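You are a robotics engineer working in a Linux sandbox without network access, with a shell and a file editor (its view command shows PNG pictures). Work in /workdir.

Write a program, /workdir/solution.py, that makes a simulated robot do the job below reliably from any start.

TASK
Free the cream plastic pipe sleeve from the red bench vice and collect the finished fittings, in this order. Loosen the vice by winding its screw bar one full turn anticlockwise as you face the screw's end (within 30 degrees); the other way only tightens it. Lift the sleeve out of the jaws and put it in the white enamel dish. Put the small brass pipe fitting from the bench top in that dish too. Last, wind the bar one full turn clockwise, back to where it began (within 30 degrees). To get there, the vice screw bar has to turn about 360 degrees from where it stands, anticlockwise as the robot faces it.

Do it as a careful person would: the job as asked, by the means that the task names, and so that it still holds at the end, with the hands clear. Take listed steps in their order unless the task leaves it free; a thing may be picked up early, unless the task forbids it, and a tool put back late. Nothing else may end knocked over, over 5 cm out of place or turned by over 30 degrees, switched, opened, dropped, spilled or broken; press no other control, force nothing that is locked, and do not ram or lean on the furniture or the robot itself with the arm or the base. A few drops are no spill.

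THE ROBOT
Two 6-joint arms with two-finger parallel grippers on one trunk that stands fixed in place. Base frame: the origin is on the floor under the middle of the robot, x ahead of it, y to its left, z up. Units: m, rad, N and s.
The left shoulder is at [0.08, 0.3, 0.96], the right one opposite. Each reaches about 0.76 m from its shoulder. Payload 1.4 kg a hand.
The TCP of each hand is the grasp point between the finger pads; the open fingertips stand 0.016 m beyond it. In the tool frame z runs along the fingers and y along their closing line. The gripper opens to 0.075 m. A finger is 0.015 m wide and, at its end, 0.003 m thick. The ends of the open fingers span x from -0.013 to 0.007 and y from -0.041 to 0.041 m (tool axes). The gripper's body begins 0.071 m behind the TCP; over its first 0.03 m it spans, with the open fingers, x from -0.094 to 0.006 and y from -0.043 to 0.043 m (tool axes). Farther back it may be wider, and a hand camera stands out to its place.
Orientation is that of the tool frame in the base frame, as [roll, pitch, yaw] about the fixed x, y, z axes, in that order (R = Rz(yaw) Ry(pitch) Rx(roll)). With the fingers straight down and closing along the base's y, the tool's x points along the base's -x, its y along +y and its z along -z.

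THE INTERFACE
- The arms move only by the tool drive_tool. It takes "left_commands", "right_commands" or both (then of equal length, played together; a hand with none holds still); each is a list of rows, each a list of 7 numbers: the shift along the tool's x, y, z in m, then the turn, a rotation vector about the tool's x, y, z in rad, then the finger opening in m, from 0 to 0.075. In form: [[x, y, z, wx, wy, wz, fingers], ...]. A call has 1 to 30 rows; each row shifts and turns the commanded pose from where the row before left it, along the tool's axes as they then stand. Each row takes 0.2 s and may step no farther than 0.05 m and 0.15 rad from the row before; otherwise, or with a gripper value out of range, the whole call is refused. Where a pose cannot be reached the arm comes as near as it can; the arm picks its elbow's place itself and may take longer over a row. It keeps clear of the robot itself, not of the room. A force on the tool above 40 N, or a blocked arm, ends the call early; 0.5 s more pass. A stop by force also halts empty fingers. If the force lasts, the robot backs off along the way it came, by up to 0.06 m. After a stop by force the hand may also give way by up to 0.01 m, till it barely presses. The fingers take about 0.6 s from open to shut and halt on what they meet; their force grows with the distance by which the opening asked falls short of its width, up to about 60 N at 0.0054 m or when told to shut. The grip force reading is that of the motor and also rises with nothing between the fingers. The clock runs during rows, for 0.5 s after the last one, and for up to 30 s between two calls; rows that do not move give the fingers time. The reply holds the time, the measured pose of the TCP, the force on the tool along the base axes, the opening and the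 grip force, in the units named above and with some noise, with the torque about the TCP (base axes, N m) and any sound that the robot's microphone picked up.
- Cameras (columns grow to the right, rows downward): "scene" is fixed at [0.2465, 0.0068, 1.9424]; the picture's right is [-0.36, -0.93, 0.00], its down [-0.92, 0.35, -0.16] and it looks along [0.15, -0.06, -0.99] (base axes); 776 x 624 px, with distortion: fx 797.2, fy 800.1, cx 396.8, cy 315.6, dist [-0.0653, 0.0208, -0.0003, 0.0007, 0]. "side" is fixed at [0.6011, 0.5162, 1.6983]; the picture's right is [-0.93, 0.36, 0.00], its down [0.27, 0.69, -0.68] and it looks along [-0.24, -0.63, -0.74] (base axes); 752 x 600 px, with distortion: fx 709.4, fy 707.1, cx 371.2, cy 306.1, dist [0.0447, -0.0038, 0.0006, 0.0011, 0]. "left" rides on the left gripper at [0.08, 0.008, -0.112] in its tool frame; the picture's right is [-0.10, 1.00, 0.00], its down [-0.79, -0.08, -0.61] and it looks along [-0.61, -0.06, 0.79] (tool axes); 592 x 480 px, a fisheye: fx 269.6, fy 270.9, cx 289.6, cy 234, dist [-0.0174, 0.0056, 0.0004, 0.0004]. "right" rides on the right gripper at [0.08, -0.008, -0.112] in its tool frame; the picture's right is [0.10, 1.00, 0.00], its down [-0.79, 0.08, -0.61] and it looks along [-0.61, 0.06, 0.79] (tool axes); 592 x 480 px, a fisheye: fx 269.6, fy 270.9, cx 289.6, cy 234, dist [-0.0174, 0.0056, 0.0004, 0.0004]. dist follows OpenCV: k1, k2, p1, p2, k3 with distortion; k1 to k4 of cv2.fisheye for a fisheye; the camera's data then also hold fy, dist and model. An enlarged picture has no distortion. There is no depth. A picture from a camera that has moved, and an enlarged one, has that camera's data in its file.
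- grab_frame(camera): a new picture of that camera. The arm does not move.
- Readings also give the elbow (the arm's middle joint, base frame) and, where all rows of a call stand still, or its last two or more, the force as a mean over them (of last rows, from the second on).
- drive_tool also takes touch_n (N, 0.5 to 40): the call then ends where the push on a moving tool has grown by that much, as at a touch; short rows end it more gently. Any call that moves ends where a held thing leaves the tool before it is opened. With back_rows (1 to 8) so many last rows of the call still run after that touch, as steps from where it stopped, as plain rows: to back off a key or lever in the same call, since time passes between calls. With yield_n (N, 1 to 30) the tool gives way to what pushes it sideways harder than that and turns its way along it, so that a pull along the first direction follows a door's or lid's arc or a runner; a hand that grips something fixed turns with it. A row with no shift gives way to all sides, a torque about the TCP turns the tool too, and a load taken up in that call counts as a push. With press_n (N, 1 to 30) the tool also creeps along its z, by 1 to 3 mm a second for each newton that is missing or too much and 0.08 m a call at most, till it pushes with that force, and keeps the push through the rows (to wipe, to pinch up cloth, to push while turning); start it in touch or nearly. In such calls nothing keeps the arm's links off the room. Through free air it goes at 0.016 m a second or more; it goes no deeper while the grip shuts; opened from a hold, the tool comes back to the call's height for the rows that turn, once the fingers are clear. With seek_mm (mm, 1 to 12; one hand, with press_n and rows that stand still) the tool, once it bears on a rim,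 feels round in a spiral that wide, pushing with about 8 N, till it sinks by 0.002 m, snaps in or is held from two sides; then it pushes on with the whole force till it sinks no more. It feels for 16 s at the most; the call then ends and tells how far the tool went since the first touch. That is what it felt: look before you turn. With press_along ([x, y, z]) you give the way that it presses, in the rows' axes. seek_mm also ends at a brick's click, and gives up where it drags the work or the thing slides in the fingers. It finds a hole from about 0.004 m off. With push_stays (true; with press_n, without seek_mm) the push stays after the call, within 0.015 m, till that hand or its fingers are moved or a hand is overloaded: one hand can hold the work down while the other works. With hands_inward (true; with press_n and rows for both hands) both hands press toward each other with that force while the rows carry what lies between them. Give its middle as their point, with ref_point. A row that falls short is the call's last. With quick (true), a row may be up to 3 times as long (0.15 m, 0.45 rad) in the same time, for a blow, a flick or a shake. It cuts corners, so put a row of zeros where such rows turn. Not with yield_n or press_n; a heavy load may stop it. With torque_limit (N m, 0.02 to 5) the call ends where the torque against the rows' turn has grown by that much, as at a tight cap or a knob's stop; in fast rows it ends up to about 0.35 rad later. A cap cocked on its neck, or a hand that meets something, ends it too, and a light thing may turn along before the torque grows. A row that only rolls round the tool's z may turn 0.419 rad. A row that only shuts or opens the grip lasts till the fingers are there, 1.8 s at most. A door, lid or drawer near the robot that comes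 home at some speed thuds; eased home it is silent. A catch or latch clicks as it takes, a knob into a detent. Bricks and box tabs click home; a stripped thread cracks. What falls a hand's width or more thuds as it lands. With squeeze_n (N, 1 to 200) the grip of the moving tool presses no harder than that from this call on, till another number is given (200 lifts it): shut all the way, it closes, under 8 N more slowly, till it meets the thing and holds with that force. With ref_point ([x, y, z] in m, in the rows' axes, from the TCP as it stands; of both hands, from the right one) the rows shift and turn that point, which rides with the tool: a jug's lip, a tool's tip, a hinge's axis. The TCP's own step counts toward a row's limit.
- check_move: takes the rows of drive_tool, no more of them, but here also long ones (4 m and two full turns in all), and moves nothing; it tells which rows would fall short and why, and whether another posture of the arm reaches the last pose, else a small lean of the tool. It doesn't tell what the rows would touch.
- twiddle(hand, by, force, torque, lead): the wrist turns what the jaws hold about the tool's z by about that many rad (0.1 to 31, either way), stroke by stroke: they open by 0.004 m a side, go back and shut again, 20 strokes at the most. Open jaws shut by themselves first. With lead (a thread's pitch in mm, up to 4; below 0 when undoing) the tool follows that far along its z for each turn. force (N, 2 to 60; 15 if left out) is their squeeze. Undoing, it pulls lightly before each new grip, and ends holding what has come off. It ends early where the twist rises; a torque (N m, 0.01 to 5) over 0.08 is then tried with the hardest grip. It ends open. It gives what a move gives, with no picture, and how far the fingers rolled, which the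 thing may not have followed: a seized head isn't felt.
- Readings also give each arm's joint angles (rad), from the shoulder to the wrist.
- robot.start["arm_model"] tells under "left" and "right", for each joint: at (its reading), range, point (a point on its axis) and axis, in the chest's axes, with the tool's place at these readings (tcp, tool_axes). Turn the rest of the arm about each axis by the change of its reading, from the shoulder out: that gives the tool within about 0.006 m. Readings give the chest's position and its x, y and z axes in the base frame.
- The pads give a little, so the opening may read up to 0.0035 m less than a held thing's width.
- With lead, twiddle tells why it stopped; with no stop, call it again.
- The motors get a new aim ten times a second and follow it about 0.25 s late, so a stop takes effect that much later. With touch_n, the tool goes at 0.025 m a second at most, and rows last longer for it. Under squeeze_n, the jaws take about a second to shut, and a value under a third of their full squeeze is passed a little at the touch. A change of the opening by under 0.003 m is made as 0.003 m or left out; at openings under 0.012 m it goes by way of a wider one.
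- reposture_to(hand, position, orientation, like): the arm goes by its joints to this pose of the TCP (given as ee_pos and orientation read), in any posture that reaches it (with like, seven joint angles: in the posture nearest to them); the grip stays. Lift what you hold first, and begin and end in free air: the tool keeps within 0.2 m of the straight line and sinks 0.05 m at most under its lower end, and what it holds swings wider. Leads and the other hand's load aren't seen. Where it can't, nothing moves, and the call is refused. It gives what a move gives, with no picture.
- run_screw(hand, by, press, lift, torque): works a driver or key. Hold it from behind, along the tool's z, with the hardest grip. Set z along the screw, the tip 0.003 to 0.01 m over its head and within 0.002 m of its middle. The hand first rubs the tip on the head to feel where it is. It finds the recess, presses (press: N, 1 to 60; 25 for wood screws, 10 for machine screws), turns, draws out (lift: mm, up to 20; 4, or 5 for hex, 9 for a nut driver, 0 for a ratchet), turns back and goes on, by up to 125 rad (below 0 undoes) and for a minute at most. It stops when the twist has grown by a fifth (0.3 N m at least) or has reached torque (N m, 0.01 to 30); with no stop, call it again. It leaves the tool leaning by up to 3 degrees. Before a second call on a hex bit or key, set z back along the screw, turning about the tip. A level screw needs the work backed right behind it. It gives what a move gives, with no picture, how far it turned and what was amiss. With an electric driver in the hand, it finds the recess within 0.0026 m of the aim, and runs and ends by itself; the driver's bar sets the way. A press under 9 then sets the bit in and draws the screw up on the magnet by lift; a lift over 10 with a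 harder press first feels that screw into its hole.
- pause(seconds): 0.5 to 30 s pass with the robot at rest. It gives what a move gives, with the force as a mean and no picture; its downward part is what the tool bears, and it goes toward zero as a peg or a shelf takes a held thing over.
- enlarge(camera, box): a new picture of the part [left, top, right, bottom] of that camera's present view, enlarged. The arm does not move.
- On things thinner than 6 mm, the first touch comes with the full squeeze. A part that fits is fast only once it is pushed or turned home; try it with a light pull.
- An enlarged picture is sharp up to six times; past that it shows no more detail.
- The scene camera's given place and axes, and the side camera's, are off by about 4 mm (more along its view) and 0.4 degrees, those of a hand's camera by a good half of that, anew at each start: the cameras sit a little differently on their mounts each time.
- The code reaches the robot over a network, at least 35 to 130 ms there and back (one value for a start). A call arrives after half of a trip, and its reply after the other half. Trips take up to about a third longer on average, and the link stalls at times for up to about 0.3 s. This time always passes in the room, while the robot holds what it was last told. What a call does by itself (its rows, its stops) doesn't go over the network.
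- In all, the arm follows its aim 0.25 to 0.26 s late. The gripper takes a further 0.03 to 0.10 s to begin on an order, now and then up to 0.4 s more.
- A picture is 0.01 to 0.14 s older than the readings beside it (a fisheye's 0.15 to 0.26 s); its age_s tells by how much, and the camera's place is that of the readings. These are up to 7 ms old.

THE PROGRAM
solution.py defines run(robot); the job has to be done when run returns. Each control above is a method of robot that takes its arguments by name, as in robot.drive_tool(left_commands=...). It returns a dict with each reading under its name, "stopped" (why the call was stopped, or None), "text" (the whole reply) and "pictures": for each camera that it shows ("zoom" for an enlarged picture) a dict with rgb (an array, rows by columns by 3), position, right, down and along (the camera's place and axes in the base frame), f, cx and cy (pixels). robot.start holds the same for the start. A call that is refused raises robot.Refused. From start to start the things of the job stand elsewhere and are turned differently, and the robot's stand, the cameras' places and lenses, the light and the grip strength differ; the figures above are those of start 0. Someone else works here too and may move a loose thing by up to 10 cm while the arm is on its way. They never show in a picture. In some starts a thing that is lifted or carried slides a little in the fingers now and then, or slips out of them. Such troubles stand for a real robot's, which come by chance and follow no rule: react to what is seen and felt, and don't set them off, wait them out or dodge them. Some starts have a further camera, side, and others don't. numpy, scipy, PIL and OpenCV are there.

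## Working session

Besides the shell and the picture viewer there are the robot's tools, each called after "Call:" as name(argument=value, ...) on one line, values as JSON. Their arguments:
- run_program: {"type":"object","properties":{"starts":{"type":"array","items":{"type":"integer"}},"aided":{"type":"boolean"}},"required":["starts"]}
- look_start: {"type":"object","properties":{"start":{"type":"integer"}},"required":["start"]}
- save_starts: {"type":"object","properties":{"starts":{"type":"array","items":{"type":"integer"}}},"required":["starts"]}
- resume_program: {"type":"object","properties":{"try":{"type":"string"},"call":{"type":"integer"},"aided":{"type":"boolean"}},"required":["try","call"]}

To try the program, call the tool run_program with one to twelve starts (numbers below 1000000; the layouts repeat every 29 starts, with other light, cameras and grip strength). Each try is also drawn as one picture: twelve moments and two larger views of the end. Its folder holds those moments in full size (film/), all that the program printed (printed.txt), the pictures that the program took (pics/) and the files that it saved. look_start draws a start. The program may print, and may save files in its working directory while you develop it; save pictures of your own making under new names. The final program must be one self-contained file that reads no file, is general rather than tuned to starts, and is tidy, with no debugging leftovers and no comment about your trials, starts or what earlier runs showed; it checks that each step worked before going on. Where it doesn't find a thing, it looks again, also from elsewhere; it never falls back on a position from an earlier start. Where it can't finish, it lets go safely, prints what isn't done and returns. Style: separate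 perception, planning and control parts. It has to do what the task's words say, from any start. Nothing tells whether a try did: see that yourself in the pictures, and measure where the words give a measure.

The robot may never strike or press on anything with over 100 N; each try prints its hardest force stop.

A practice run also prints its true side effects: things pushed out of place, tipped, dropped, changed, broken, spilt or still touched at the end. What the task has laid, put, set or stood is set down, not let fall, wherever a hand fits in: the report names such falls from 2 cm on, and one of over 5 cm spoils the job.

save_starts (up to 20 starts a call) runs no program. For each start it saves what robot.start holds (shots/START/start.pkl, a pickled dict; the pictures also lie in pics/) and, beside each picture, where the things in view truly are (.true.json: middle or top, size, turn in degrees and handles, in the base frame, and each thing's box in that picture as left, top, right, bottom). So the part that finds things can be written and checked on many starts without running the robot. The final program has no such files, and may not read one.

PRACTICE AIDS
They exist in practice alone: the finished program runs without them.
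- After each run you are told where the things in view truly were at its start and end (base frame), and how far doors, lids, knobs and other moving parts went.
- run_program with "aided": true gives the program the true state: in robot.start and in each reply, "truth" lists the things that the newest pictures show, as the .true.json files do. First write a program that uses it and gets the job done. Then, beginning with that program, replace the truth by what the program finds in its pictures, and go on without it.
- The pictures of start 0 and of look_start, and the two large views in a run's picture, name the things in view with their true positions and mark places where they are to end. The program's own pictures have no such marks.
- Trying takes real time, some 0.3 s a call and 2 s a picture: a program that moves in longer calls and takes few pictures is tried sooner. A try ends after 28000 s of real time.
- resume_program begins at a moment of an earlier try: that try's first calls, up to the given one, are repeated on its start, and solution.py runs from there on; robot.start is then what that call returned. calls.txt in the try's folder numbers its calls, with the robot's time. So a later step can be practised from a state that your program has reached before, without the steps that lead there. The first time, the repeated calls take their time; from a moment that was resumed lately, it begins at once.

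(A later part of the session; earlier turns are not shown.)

```bash
cd /workdir && cat src/b_see.py
```

```text
# ======================================================================================
# Perception
# ======================================================================================

class View:
    """A picture with its camera."""

    def __init__(self, picture):
        self.rgb = np.asarray(picture["rgb"])
        axes = np.column_stack([picture["right"], picture["down"], picture["along"]])
        self.pose = Pose(np.array(picture["position"], float), rotation(rotation_vector(axes)))
        self.focal = np.array([picture["f"], picture.get("fy", picture["f"])], float)
        self.centre = np.array([picture["cx"], picture["cy"]], float)
        self.dist = np.array(picture.get("dist", np.zeros(5)), float)
        self.fisheye = picture.get("model") == "fisheye"
        self.size = np.array(self.rgb.shape[1::-1])
        self.hidden = np.zeros(self.rgb.shape[:2], np.uint8)
        if self.fisheye:
            self.hidden[:] = 1
            cv2.circle(self.hidden, tuple(map(int, self.centre)), int(1.08 * self.focal[0]), 0, -1)

    def project(self, points):
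        local, k = self.pose.inward(points), self.dist
        if self.fisheye:
            angle = np.arctan2(length(local[..., :2]), local[..., 2])
            bent = angle * np.polyval([*k[3::-1], 1], angle ** 2)
            return unit(local[..., :2]) * bent[..., None] * self.focal + self.centre
        x, y = (local[..., i] / np.maximum(local[..., 2], 0.01) for i in (0, 1))
        r2 = np.minimum(x * x + y * y, 1.5)
        gain = 1 + r2 * (k[0] + r2 * (k[1] + r2 * k[4]))
        bent = [x * gain + 2 * k[2] * x * y + k[3] * (r2 + 2 * x * x),
                y * gain + 2 * k[3] * x * y + k[2] * (r2 + 2 * y * y)]
        return np.stack(bent, axis=-1) * self.focal + self.centre

    def on_level(self, pixels, level):
        """Where the rays of these pixels meet a level plane."""
        plane = ((np.asarray(pixels, float) - self.centre) / self.focal).reshape(-1, 1, 2)
        undistort = cv2.fisheye.undistortPoints if self.fisheye else cv2.undistortPoints
        plane = undistort(plane, np.eye(3), self.dist)[:, 0]
        rays = np.column_stack([plane, np.ones(len(plane))]) @ self.pose.axes.T
        points = self.pose.position + rays * (level - self.pose.position[2]) / rays[:, 2:]
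        return points.reshape(np.shape(pixels)[:-1] + (3,))

    def scale_at(self, point):
        """Pixels to the metre."""
        local = self.pose.inward(point)
        return self.focal[0] / np.maximum(length(local) if self.fisheye else local[..., 2], 0.01)

    def hide(self, balls):
        """Leave out what these balls of the robot cover."""
        balls = balls[length(balls[:, :3] - self.pose.position) > 0.09]
        radii = (balls[:, 3] + 0.003) * self.scale_at(balls[:, :3])
        for pixel, radius in zip(self.project(balls[:, :3]), radii):
            cv2.circle(self.hidden, tuple(map(int, pixel)), int(radius), 1, -1)

    def sample(self, image, pixels):
        """Values of a one-channel image; NaN where the view shows nothing."""
        where = [pixels[..., 1], pixels[..., 0]]
        values = ndimage.map_coordinates(image, where, order=1, cval=np.nan)
        return np.where(ndimage.map_coordinates(self.hidden, where, order=0), np.nan, values)

    @cached_property
    def smooth(self):
        return cv2.GaussianBlur(self.rgb.astype(np.float32), (0, 0), 0.8)


def red_paint(view):
    r, g, b = cv2.split(view.smooth)
    return ramp((r - g - 1.5 * np.abs(g - b)) / (r + 15), 0, 0.4)


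def wood_colour(view, vice):
    """The colour of the bench top in this view; it stands in for light and colour cast."""
    grid = [[x, y, Vice.FOOT] for x in np.arange(*Vice.BENCH_X, 0.01)
            for y in np.arange(*Vice.BENCH_Y, 0.01)]
    pixels = view.project(vice.frame.outward(grid))
    colours = np.column_stack([view.sample(channel, pixels) for channel in cv2.split(view.smooth)])
    r, g, b = np.nan_to_num(colours).T
    brown = (r > 1.08 * g) & (r < 1.7 * g) & (g > 1.1 * b) & (g > 30)
    if brown.sum() < 10:
        raise Setback("the bench top is not in view")
    return np.median(colours[brown], axis=0).astype(np.float32)


class Tints:
    """How much each pixel looks like brass, something white or bare wood, from 0 to 1."""

    def __init__(self, rgb, wood):
        red, self.green, self.blue = cv2.split(np.log((rgb + 5) / (wood + 5)))
        self.redder, self.yellower = red - self.green, self.green - self.blue

    @cached_property
    def brass(self):
        return ramp(self.yellower - 0.8 * np.abs(self.redder), 0.03, 0.36)

    @cached_property
    def pale(self):
        return ramp(self.blue, 0.25, 0.7) * ramp(self.yellower, -0.65, -0.5)

    @cached_property
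    def wood(self):
        return (ramp(np.abs(self.redder), 0.2, 0.1) * ramp(np.abs(self.yellower), 0.24, 0.14)
                * ramp(self.green, -1.2, -0.9))


def tints_of(view, vice):
    return Tints(view.smooth, wood_colour(view, vice))


class Outline:
    """Points along the outline of convex parts, save where screens may cover it."""

    def __init__(self, view, parts, screens=()):
        self.view = view
        sight = unit(np.vstack(parts).mean(axis=0) - view.pose.position)
        across = unit(np.cross(view.pose.axes[:, 1], sight))
        eye = Pose(view.pose.position, np.column_stack([across, np.cross(sight, across), sight]))

        def flat(points):
            local = eye.inward(points)
            return view.focal[0] * local[:, :2] / np.maximum(local[:, 2:], 0.01)

        loops = [part[cv2.convexHull(flat(part).astype(np.float32), returnPoints=False)[:, 0]]
                 for part in [*parts, *screens]]
        loops = [np.vstack([loop, loop[:1]]) for loop in loops]
        spacing = max(2.0, np.ptp(flat(np.vstack(parts)), axis=0).max() / 70)
        points, tangents = [], []
        for loop in loops[:len(parts)]:
            run = np.append(0, np.cumsum(length(np.diff(flat(loop), axis=0))))
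            marks = np.arange(spacing / 2, run[-1], spacing)
            along = np.column_stack([np.interp(marks, run, values) for values in loop.T])
            free = np.ones(len(marks), bool)
            for other in loops:
                if other is not loop:
                    corners = flat(other)
                    outward = unit(np.diff(corners, axis=0)[:, ::-1] * [1, -1])
                    outside = flat(along) @ outward.T - np.sum(corners[:-1] * outward, axis=1)
                    free &= outside.max(axis=1) > 1
            points.append(along[free])
            tangents.append(unit(np.diff(loop, axis=0))[np.searchsorted(run, marks[free]) - 1])
        self.points = np.vstack(points)
        self.pixels = view.project(self.points)
        ahead = view.project(self.points + 1e-4 * np.vstack(tangents)) - self.pixels
        self.normals = unit(ahead[:, ::-1] * [1, -1])

    def best_shift(self, image, reach):
        """The pixel shift within reach that best parts bright inside from dark outside."""
        step = max(1.0, reach / 14)
        offsets = np.arange(-reach, reach + step / 2, step)
        shifts = np.stack(np.meshgrid(offsets, offsets), axis=-1).reshape(-1, 1, 2)
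        inner, outer = (self.view.sample(image, self.pixels + shifts + side * self.normals)
                        for side in (-step - 1, step + 1))
        contrast = np.nan_to_num(inner - outer).mean(axis=1)
        return shifts[contrast.argmax(), 0], contrast.max()

    def edges(self, image, reach, shift):
        """For each point: the nearest clear edge, whether there is one, whether it is in view."""
        offsets = np.arange(-reach - 2, reach + 2.1, 0.5)
        lines = (self.pixels + shift)[:, None] + offsets[:, None] * self.normals[:, None]
        profile = self.view.sample(image, lines)
        seen = ~np.isnan(profile).any(axis=1)
        drop, offsets = np.nan_to_num(profile[:, :-8] - profile[:, 8:]), offsets[4:-4]
        best = (drop * (1 - 0.3 * np.abs(offsets) / reach)).argmax(axis=1)
        strength = drop[np.arange(len(drop)), best]
        near = np.abs(offsets - offsets[best, None]) <= 2
        weights = near * np.maximum(drop - 0.5 * strength[:, None], 1e-6)
        offset = weights @ offsets / weights.sum(axis=1)
        return self.pixels + shift + offset[:, None] * self.normals, seen & (strength > 0.25), seen


@dataclass
class Fit:
    """A turn about a pivot, then a shift; match is the share of the outline that was found."""
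    pivot: np.ndarray
    motion: np.ndarray
    match: float = 0.0

    @property
    def turning(self):
        return rotation(self.motion[3:])

    def carry(self, points):
        return (points - self.pivot) @ self.turning.T + self.pivot + self.motion[:3]


def fit_outline(view, image, parts, screens, pivot, spread, search):
    """Move a shape till its outline lies on the edge of a bright patch in the image.

    spread is the expected size of the three shifts and the three turns; search is how far to
    the side the shape is sought.
    """
    fit = Fit(pivot, np.zeros(6))
    stiffness = 1 / np.maximum(spread, 1e-6) ** 2
    scale = view.scale_at(np.vstack(parts).mean(axis=0))
    tolerance = max(1.5, 0.001 * scale)
    shift, _ = Outline(view, parts, screens).best_shift(image, search * scale)
    for reach in np.round(tolerance * np.array([7, 5, 4, 3, 2, 2])):
        outline = Outline(view, [fit.carry(p) for p in parts], [fit.carry(p) for p in screens])
        edges, found, seen = outline.edges(image, reach, shift)
        if found.sum() < 10:
            return Fit(pivot, np.zeros(6))
        points = (outline.points[found] - pivot - fit.motion[:3]) @ fit.turning + pivot
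        edges, normals, shift = edges[found], outline.normals[found], 0

        def misses(motion):
            return np.sum((view.project(Fit(pivot, motion).carry(points)) - edges) * normals, 1)

        for _ in range(5):
            miss = misses(fit.motion)
            slopes = np.array([misses(fit.motion + 1e-5 * e) - miss for e in np.eye(6)]) / 1e-5
            width = max(reach / 4, 1.5 * np.median(np.abs(miss)))
            weights = 12 / len(miss) / (width ** 2 + miss ** 2)
            fit.motion -= np.linalg.solve((slopes * weights) @ slopes.T + np.diag(stiffness),
                                          slopes @ (weights * miss) + stiffness * fit.motion)
        close = np.abs(misses(fit.motion)) < tolerance
        fit.match = close.sum() / max(seen.sum(), 0.5 * len(seen))
    return fit


def peaks(image, floor, apart, most):
    """(column, row) of the highest points above floor that lie this far apart."""
    image, found = np.nan_to_num(image).astype(np.float32), []
    while len(found) < most:
        _, top, _, place = cv2.minMaxLoc(image)
        if top <= floor:
            break
        found.append(place)
        cv2.circle(image, place, int(apart), floor - 1, -1)
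    return found


def refine_vice(view, vice, search):
    fit = fit_outline(view, red_paint(view), vice.castings(), vice.steelwork(),
                      vice.frame.outward(0.12 * X), [0.05, 0.05, 0.03, 0, 0, 0.2], search)
    frame = Pose(fit.carry(vice.frame.position), fit.turning @ vice.frame.axes)
    return replace(vice, frame=frame), fit.match


def spot_vice(view, level):
    """The red thing near this level that looks most like the vice, and how well it matches."""
    paint = red_paint(view)
    scale = view.scale_at(view.on_level(view.centre, level))
    guesses = []
    for pixel in peaks(cv2.GaussianBlur(paint, (0, 0), 0.04 * scale), 0.2, 0.09 * scale, 5):
        middle = view.on_level(pixel, level)
        for yaw in np.arange(-90, 91, 7.5) * DEG:
            vice = Vice(Pose(middle - turn(Z, yaw) @ (0.13 * X), turn(Z, yaw)))
            outline = Outline(view, vice.castings(), vice.steelwork())
            shift, contrast = outline.best_shift(paint, 0.06 * scale)
            vice.frame = vice.frame.moved(view.on_level(pixel + shift, level) - middle)
            guesses.append((contrast, vice))
    guesses.sort(key=lambda guess: -guess[0])
    fits = [refine_vice(view, vice, 0.015) for _, vice in guesses[:4]]
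    return max(fits, key=lambda fit: fit[1], default=(None, 0.0))


class BenchPlan:
    """A view redrawn as a plan of the bench top, to pick out things by colour and size."""
    CELL = 0.002

    def __init__(self, view, vice):
        self.view, self.vice = view, vice
        xs, ys = (np.arange(low - 0.04, high, self.CELL)
                  for low, high in (Vice.BENCH_X, Vice.BENCH_Y))
        self.points = vice.frame.outward(np.stack(np.meshgrid(xs, ys, Vice.FOOT), axis=-1)[:, :, 0])
        self.pixels = view.project(self.points)
        self.tints = tints_of(view, vice)

    def redraw(self, image):
        return np.nan_to_num(self.view.sample(image, self.pixels)).astype(np.float32)

    def patches(self, image, radius, height, floor, most):
        """Middles of round patches of this radius, taken to be this high over the bench."""
        cells = radius / self.CELL
        reach = int(1.6 * cells)
        away = np.hypot(*np.mgrid[-reach:reach + 1, -reach:reach + 1]) / cells
        disc, surround = away < 0.9, (away > 1.25) & (away < 1.6)
        kernel = disc / disc.sum() - surround / surround.sum()
        response = cv2.filter2D(self.redraw(image), -1, kernel, borderType=cv2.BORDER_CONSTANT)
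        places = [self.view.on_level(self.pixels[row, column], self.vice.bench_level + height)
                  for column, row in peaks(response, floor, 1.6 * cells, most)]
        return [place for place in places if self.vice.beyond_bench(place) < 0.005]

    def dishes(self):
        rims = self.patches(self.tints.pale, Dish.RIM_RADIUS, Dish.RIM_HEIGHT, 0.4, 3)
        return [Dish(rim - Dish.RIM_HEIGHT * Z) for rim in rims]

    def brass_places(self):
        return self.patches(self.tints.brass, 0.016, NIPPLE.radius, 0.2, 8)

    def bulbs(self):
        """Middles of the globes of standing light bulbs."""
        return self.patches(self.tints.pale, 0.031, 0.077, 0.6, 8)


def refine_dish(view, vice, dish):
    fit = fit_outline(view, tints_of(view, vice).pale, dish.parts(), [], dish.foot,
                      [0.05, 0.05, 0, 0, 0, 0], 0.015)
    return Dish(fit.carry(dish.foot)), fit.match


def refine_nipple(view, vice, place):
    """The brass fitting near this place, lying or standing, and how well it matches."""
    brass = tints_of(view, vice).brass
    upright = view.on_level(view.project(place), place[2] + NIPPLE.span / 2 - NIPPLE.radius)
    guesses = [Fitting(NIPPLE, place, turn(Z, yaw) @ X) for yaw in np.arange(0, 180, 15) * DEG]
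    guesses.append(Fitting(NIPPLE, upright, Z))
    reach = 0.012 * view.scale_at(place)
    guess = max(guesses, key=lambda g: Outline(view, g.parts()).best_shift(brass, reach)[1])
    fit = fit_outline(view, brass, guess.parts(), [], guess.centre,
                      [0.02, 0.02, 0, 0, 0, 0.3], 0.012)
    return Fitting(NIPPLE, fit.carry(guess.centre), fit.turning @ guess.axis), fit.match


def read_bar(view, vice, doubt):
    """By how much the bar stands anticlockwise of where it is thought to, and how clearly."""
    hub = vice.slide.position
    errors = np.arange(-doubt, doubt, 0.5 * DEG)
    radii = np.concatenate([side * np.linspace(0.02, 0.066, 24) for side in (-1, 1)])
    spokes = vice.spoke(vice.bar_angle + errors)[:, None]
    middles = hub + radii[:, None] * spokes
    across = unit(np.cross(spokes, hub - view.pose.position))
    shades = cv2.split(np.log(view.smooth + 20))

    def colour(offset):
        pixels = view.project(middles + offset * Vice.BAR_RADIUS * across)
        return np.stack([view.sample(shade, pixels) for shade in shades], axis=-1)

    first, second = (ramp(length(colour(0.7 * side) - colour(1.3 * side)), 0.03, 0.35)
                     for side in (-1, 1))
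    grey = ramp(np.ptp(colour(0), axis=-1), 0.5, 0.2)
    evidence = (first + second) / 2 * (0.3 + 0.7 * grey)
    score = np.nansum(evidence, axis=1) / np.maximum(np.sum(~np.isnan(evidence), axis=1), 24)
    score = ndimage.gaussian_filter1d(score, 1.5)
    return errors[score.argmax()], score.max()
```

```bash
cd /workdir && cat dev/k.py dev/ctl0.py dev/e2.py dev/data.py dev/cam0.py dev/t1.py mk.py
```

```text
import numpy as np
from scipy.spatial.transform import Rotation as Rot
def wrap(a): return (a+np.pi)%(2*np.pi)-np.pi
def turn(axis,a): return Rot.from_rotvec(np.multiply.outer(a,np.asarray(axis,float))).as_matrix()
X,Y,Z=np.eye(3)
def attitude(yaw,tilt,roll=0.):
    return turn(Z,yaw)@turn(Y,-tilt)@np.diag([-1.,1,-1])@turn(Z,roll)
class Kin:
    def __init__(s,start,hand):
        m=start['arm_model'][hand]; s.used=[i for i,a in enumerate(m['axis']) if np.linalg.norm(a)>.5]
        c=np.array(start['chest position'])
        ax=np.array(m['axis'])[s.used]; s.ax=ax/np.linalg.norm(ax,axis=1)[:,None]
        s.pt=np.array(m['point'])[s.used]+c; s.at=np.array(m['at'])[s.used]; s.rng=np.array(m['range'])[s.used]
        s.tcp=np.array(m['tcp'])+c; s.R=Rot.from_matrix(np.array(m['tool_axes']).T).as_matrix()
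        p,R,A,P=(v[0] for v in s.fk(np.array([[0,0,0,0,np.pi/2,0]])))
        s.base=P[0]; s.sh=P[1]-P[0]; s.l1=np.linalg.norm(P[2]-P[1]); f=P[3]-P[2]; s.l2=np.linalg.norm(f); s.a2=np.arctan2(f[0],f[2])
        W=np.array([P[5][0],P[5][1],P[4][2]]); s.l3=W[2]-P[3][2]; s.off=p-W; s.sg=np.sign([A[0][2],A[4][0],A[5][2]])
    def fk(s,q):
        n=len(q);R=np.tile(np.eye(3),(n,1,1));t=np.zeros((n,3));A=[];P=[]
        for i in range(6):
            Ri=turn(s.ax[i],q[:,i]-s.at[i])
            A.append(R@s.ax[i]);P.append(R@s.pt[i]+t)
            R=R@Ri; t=P[-1]-R@s.pt[i]
        return R@s.tcp+t,R@s.R,np.stack(A,1),np.stack(P,1)
    def ik(s,p,R):
        p=np.atleast_2d(p); R=np.broadcast_to(R,(len(p),3,3))
        W=p-R@s.off-s.base; yaw=np.arctan2(W[:,1],W[:,0]); L=turn(Z,-yaw)@R; z=L[:,:,2]
        pitch=np.arctan2(z[:,0],z[:,2]); pitch=np.where(pitch<-1,pitch+2*np.pi,pitch); side=-np.arcsin(np.clip(z[:,1],-1,1))
        M=turn(X,-side)@turn(Y,-pitch)@L; roll=np.arctan2(M[:,1,0],M[:,0,0])
        r=np.hypot(W[:,0],W[:,1])-s.sh[0]-s.l3*np.sin(pitch); h=W[:,2]-s.sh[2]-s.l3*np.cos(pitch); d=np.hypot(r,h)
        c=(d*d-s.l1**2-s.l2**2)/(2*s.l1*s.l2); bend=np.arccos(np.clip(c,-1,1))
        q2=np.arctan2(r,h)-np.arctan2(s.l2*np.sin(bend),s.l1+s.l2*np.cos(bend)); q3=bend-s.a2
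        q=np.stack([s.sg[0]*yaw,q2,q3,pitch-q2-q3,np.pi/2+s.sg[1]*side,s.sg[2]*roll],1)
        m=np.minimum(q-s.rng[:,0],s.rng[:,1]-q).min(1)
        return q,np.minimum(m,(s.l1+s.l2-d)*20)
import cv2
class Hand:
    def __init__(s,robot,name):
        s.robot=robot; s.name=name; s.kin=Kin(robot.start,name); s.read(robot.start); s.cp,s.cR=s.p.copy(),s.R.copy(); s.g=0.075
    def read(s,r):
        s.r=r; n=s.name; s.p=np.array(r[n+'_ee_pos']); s.R=Rot.from_euler('xyz',r[n+'_orientation']).as_matrix(); s.f=np.array(r[n+'_ft_force']); s.w=r[n+'_width']; s.q=np.array(r[n+'_joint angles'])[s.kin.used]
    def follow(s,poses,**kw):
        rows=[]
        for p,R in poses:
            rows.append([*map(float,s.cR.T@(p-s.cp)),*map(float,Rot.from_matrix(s.cR.T@R).as_rotvec()),s.g]); s.cp,s.cR=p,R
        for i in range(0,len(rows),30):
            r=s.robot.drive_tool(**{s.name+'_commands':rows[i:i+30]},**kw); s.read(r)
            print('%.1f'%r['clock'],s.name,'cmd',s.cp.round(4),'err mm',((s.p-s.cp)*1000).round(1),'deg',np.degrees(Rot.from_matrix(s.R@s.cR.T).as_rotvec()).round(1),'f',s.f,s.w,r['stopped'],[l for l in r['text'].split('\n') if not l.startswith(('left_','right_','chest','clock')) and 'allow a turn' not in l])
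            if r['stopped']: break
        return r
    def line(s,p,R=None,step=.02,**kw):
        R=s.cR if R is None else R; p=np.array(p,float); w=Rot.from_matrix(s.cR.T@R).as_rotvec()
        n=max(1,int(np.ceil(max(np.linalg.norm(p-s.cp)/step,np.linalg.norm(w)/.1))))
        return s.follow([(s.cp+(p-s.cp)*k/n,s.cR@Rot.from_rotvec(w*k/n).as_matrix()) for k in range(1,n+1)],**kw)
    def joint(s,p,R):
        q0=s.kin.ik(s.cp,s.cR)[0][0]; q1,m=s.kin.ik(np.array(p,float),R); print('margin',m)
        n=int(np.abs(q1[0]-q0).sum()/.12)+2
        P,Rs,_,_=s.kin.fk(np.linspace(q0,q1[0],n+1)[1:]); return s.follow(list(zip(P,Rs)))
    def grip(s,g,**kw):
        s.g=g; return s.follow([(s.cp,s.cR)],**kw)
def proj(p,P):
    d=np.asarray(P)-p['position']; c=np.array([d@p['right'],d@p['down'],d@p['along']])
    return np.array([p['cx']+p['f']*c[0]/c[2],p['cy']+p['f']*c[1]/c[2]])
def zoom(robot,cam,P,half):
    p=robot.start['pictures'][cam]; u=proj(p,P); h=half*p['f']/((P-p['position'])@p['along'])
    H,W=p['rgb'].shape[:2]
    return robot.enlarge(camera=cam,box=[max(0,int(u[0]-h)),max(0,int(u[1]-h)),min(W,int(u[0]+h)),min(H,int(u[1]+h))])
def truth(r): return {t['name']:t for t in r['truth']}
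def run(robot):
    T=truth(robot.start); b=np.array(T['vice screw bar']['centre']); sl=np.array(T['pvc sleeve']['centre']); y=np.arctan2(*(sl-b)[1::-1]); V=turn(Z,y)
    for c in ('scene','side'): zoom(robot,c,b+V@[.09,0,.02],.13)
    h=Hand(robot,'right'); l=Hand(robot,'left')
    for a,yy in ((h,-.3),(l,.3)):
        a.line(a.cp-V[:,0]*.1); a.joint([.26,yy,1.1],attitude(0,1.0))
    for c in ('scene','side'): zoom(robot,c,b+V@[.09,0,.02],.13)
    def pose(a,tilt,dx=0,back=0,r=.055):
        a=np.radians(a); u=V@[0,-np.cos(a),np.sin(a)]; z=attitude(y,np.radians(tilt))[:,2]; x=-(u-(u@z)*z); x/=np.linalg.norm(x)
        return b+r*u+V[:,0]*dx-z*back,np.c_[x,np.cross(z,x),z]
    for tilt in range(90,40,-5):
        P=[pose(a,tilt,0,k) for a in range(-10,191,10) for k in (0,.05)]
        m=h.kin.ik(np.array([p for p,_ in P]),np.array([R for _,R in P]))[1].min()
        if m>.12: break
    print('tilt',tilt,m)
    def show():
        r=zoom(robot,'side',b+V@[.05,0,.03],.12); T=truth(r); d=V.T@(h.p-b); print('   hand angle %.1f r %.4f x %.4f'%(np.degrees(np.arctan2(d[2],-d[1])),np.hypot(*d[1:]),d[0]),'bar %.1f'%(T['vice screw bar']['now']-2160),T['pvc sleeve']['tilt'],(V.T@(T['pvc sleeve']['centre']-b)).round(3))
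    for k in range(2):
        h.g=.05; h.joint(*pose(0,tilt,-.003*k,.05)); robot.grab_frame(camera='right')
        h.line(*pose(0,tilt,-.003*k)); h.grip(0,squeeze_n=12)
        for a0 in (0,90):
            h.follow([pose(a,tilt,-.003*(k+a/180)) for a in range(a0+6,a0+91,6)]); show()
        h.follow([pose(186,tilt,-.003*(k+1))]); show()
        h.grip(.04); h.line(*pose(180,tilt,-.003*k,.05)); robot.grab_frame(camera='right')
        h.follow([pose(a,tilt,-.003,.05) for a in range(174,89,-6)]); robot.grab_frame(camera='right')
    show()
    h.g=.075; h.line(h.cp+[0,0,.08]); R=attitude(y,np.radians(35)); h.line(sl-R[:,2]*.06,R); robot.grab_frame(camera='right')
    h.line(sl-R[:,2]*.03,R); robot.grab_frame(camera='right'); show()
import json,pickle,numpy as np,os
def load(s):
    T={};L=[]
    for c in ['scene','side','left','right']:
        try: t=json.load(open(f'/workdir/shots/{s}/pics/000_{c}.true.json'))
        except: continue
        for x in t['things']:
            T.setdefault(x['name'],x)
            if not any(y['centre']==x['centre'] for y in L): L.append(x)
    T['all']=L
    return pickle.load(open(f'/workdir/shots/{s}/start.pkl','rb')),T
def vice(T):
    b=np.array(T['vice screw bar']['centre']); 
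    d=np.array(T['pliers drawer']['centre'])-b if 'pliers drawer' in T else None
    s=np.array(T['pvc sleeve']['centre'])-b
    y=np.arctan2(s[1],s[0])
    return b,y,d
ALL=sorted(int(x) for x in os.listdir('/workdir/shots'))
import numpy as np, cv2, json
from scipy.spatial.transform import Rotation as Rot
class View:
    def __init__(s,p):
        s.rgb=np.asarray(p['rgb']); s.pos=np.array(p['position'],float); s.R=Rot.from_matrix(np.array([p['right'],p['down'],p['along']]).T).as_matrix()
        s.f=np.array([p['f'],p.get('fy',p['f'])]); s.c=np.array([p['cx'],p['cy']]); s.k=np.array(p.get('dist',[0]*5),float); s.fish=p.get('model')=='fisheye'
    def project(s,P):
        c=(np.asarray(P)-s.pos)@s.R; k=s.k
        if s.fish:
            r=np.hypot(c[...,0],c[...,1])+1e-12; t=np.arctan2(r,c[...,2]); xy=c[...,:2]*(t*np.polyval([*k[::-1],1],t*t)/r)[...,None]
        else:
            x,y=c[...,0]/c[...,2],c[...,1]/c[...,2]; r=x*x+y*y; g=1+r*(k[0]+r*(k[1]+r*k[4]))
            xy=np.stack([x*g+2*k[2]*x*y+k[3]*(r+2*x*x),y*g+k[2]*(r+2*y*y)+2*k[3]*x*y],-1)
        return xy*s.f+s.c
def loadpic(f):
    p=json.load(open(f.replace('.png','.json'))); p['rgb']=cv2.imread(f)[:,:,::-1].copy(); return p
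from sol import *; from data import *; from cam0 import loadpic
import time,glob
np.set_printoptions(precision=2,suppress=True,linewidth=170)
def one(s):
    st,T=load(s); b,y,_=vice(T); t0=time.time(); v=View(st['pictures']['scene'])
    V,m=spot_vice(v,st['chest position'][2]); e=(V.frame.position-b)*1000; ey=np.degrees(np.arctan2(*V.frame.axes[1::-1,0])-y)
    P=BenchPlan(v,V); ds=[refine_dish(v,V,d) for d in P.dishes()]; d,dm=max(ds,key=lambda x:x[1]); ed=(d.foot-T['enamel dish']['centre'])[:2]*1000-e[:2]
    ns=[refine_nipple(v,V,p) for p in P.brass_places()[:3]]; en=[np.nan]*4; tn=T['brass nipple']
    if ns: n,nm=max(ns,key=lambda x:x[1]); en=[*((n.centre-tn['centre'])[:2]*1000-e[:2]),(np.degrees(np.arctan2(n.axis[1],n.axis[0]))-tn['yaw']+90)%180-90,nm]
    B=P.bulbs(); eb=[int(min([np.linalg.norm((q-x['centre'])[:2]*1000-e[:2]) for q in B]+[999])) for x in T['all'] if 'light bulb' in x['name']]
    if m<.7 or dm<.8 or not np.hypot(*en[:2])<10 or abs(en[2])>8 or max(eb+[0])>12: print(s,'vice',e,'%.1f %.2f'%(ey,m),'dish',ed,'%.2f'%dm,'nip',np.array(en),np.array([x[1] for x in ns]),'bulbs',len(B),eb)
    return [*e,ey,m,*ed,dm,*en,time.time()-t0]
R=[one(s) for s in ALL]
print(np.nanpercentile(R,[0,10,50,90,100],axis=0))
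for s,angs in ((0,[0,185,185,185,364,364,364,364]),(8,[0,185,185,185,365,365,365,365]),(25,[0,174,174,174,225,225,225,225])):
    st,T=load(s); b,y,_=vice(T); o=[]
    for f,a in list(zip(sorted(glob.glob(f'../runs/008_start{s}/pics/*right.png'))[1:],angs))[:7]:
        v=View(loadpic(f)); V=Vice(Pose(b+np.random.randn(3)*.008,turn(Z,y)),0,a*DEG)
        fit=fit_outline(v,red_paint(v),V.castings(),V.steelwork(),v.pose.outward([0,0,.137]),[.012]*3+[.05]*3,.04)
        V.frame=Pose(fit.carry(V.frame.position),fit.turning@V.frame.axes); e,c=read_bar(v,V,90*DEG); o.append('%.2f %.1f %.2f |'%(fit.match,e/DEG,c))
    print(s,*o)
import sys,cv2,numpy as np
out,cols,w=sys.argv[1],int(sys.argv[2]),int(sys.argv[3]); fs=sys.argv[4:]
h=int(w*0.8); ims=[]
for f in fs:
    im=cv2.resize(cv2.imread(f),(w,h),interpolation=cv2.INTER_AREA); cv2.putText(im,'/'.join(f.split('/')[1::2])[-34:],(4,16),0,0.5,(0,255,255),1); ims.append(im)
while len(ims)%cols: ims.append(ims[0]*0)
cv2.imwrite(out,np.vstack([np.hstack(ims[i:i+cols]) for i in range(0,len(ims),cols)]))
```

View /workdir/start0/pics/000_scene.png

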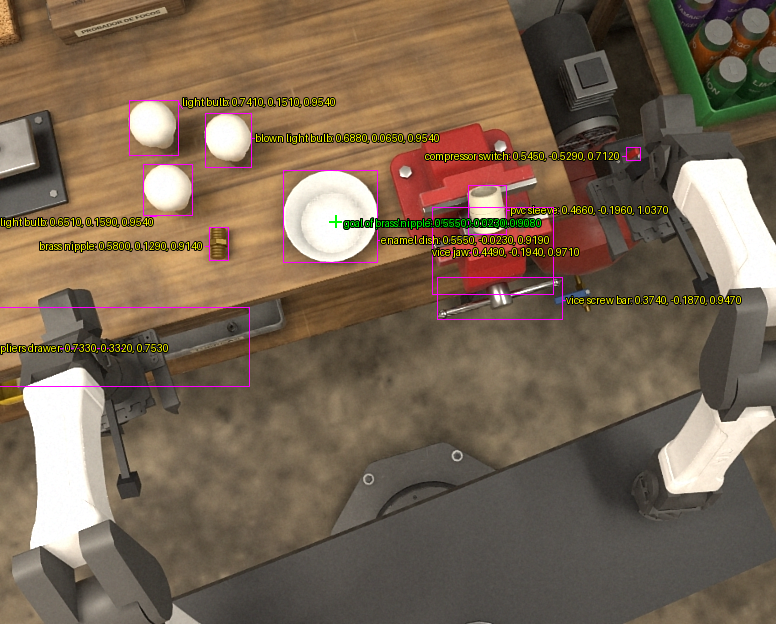

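View /workdir/start0/pics/000_side.png

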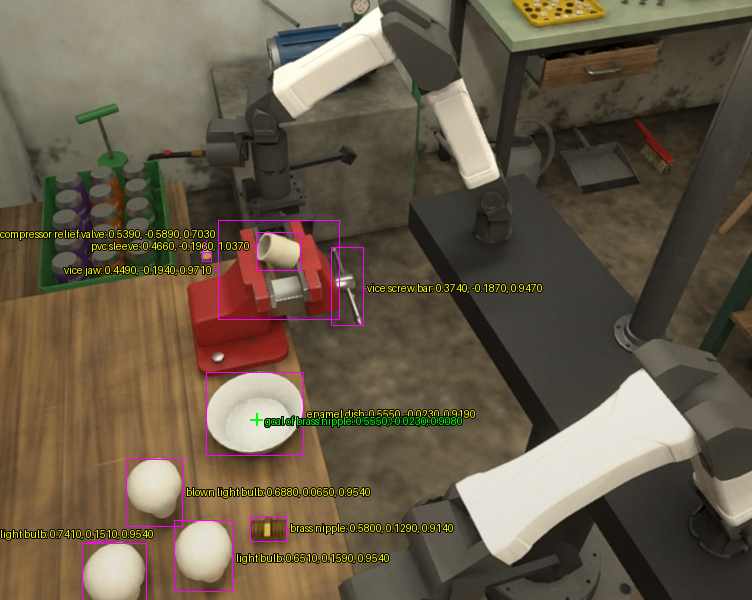

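```bash
cd /workdir && python3 mk.py v/a.png 4 480 $(for s in 2 3 22 24 35 36 46 48 56 65 80 82; do echo shots/$s/pics/000_scene.png; done) && ls runs/008_start8/pics | grep png | tr '\n' ' ' && python3 mk.py v/b.png 4 480 $(ls runs/008_start8/pics/*right.png | tail -8)
```

```text
000_left.png 000_right.png 000_scene.png 000_side.png 001_zoom.png 002_zoom.png 009_zoom.png 010_zoom.png 015_right.png 020_zoom.png 023_zoom.png 025_zoom.png 028_right.png 031_right.png 034_right.png 039_zoom.png 042_zoom.png 044_zoom.png 047_right.png 050_right.png 051_zoom.png 054_right.png 056_right.png 057_zoom.png 
```

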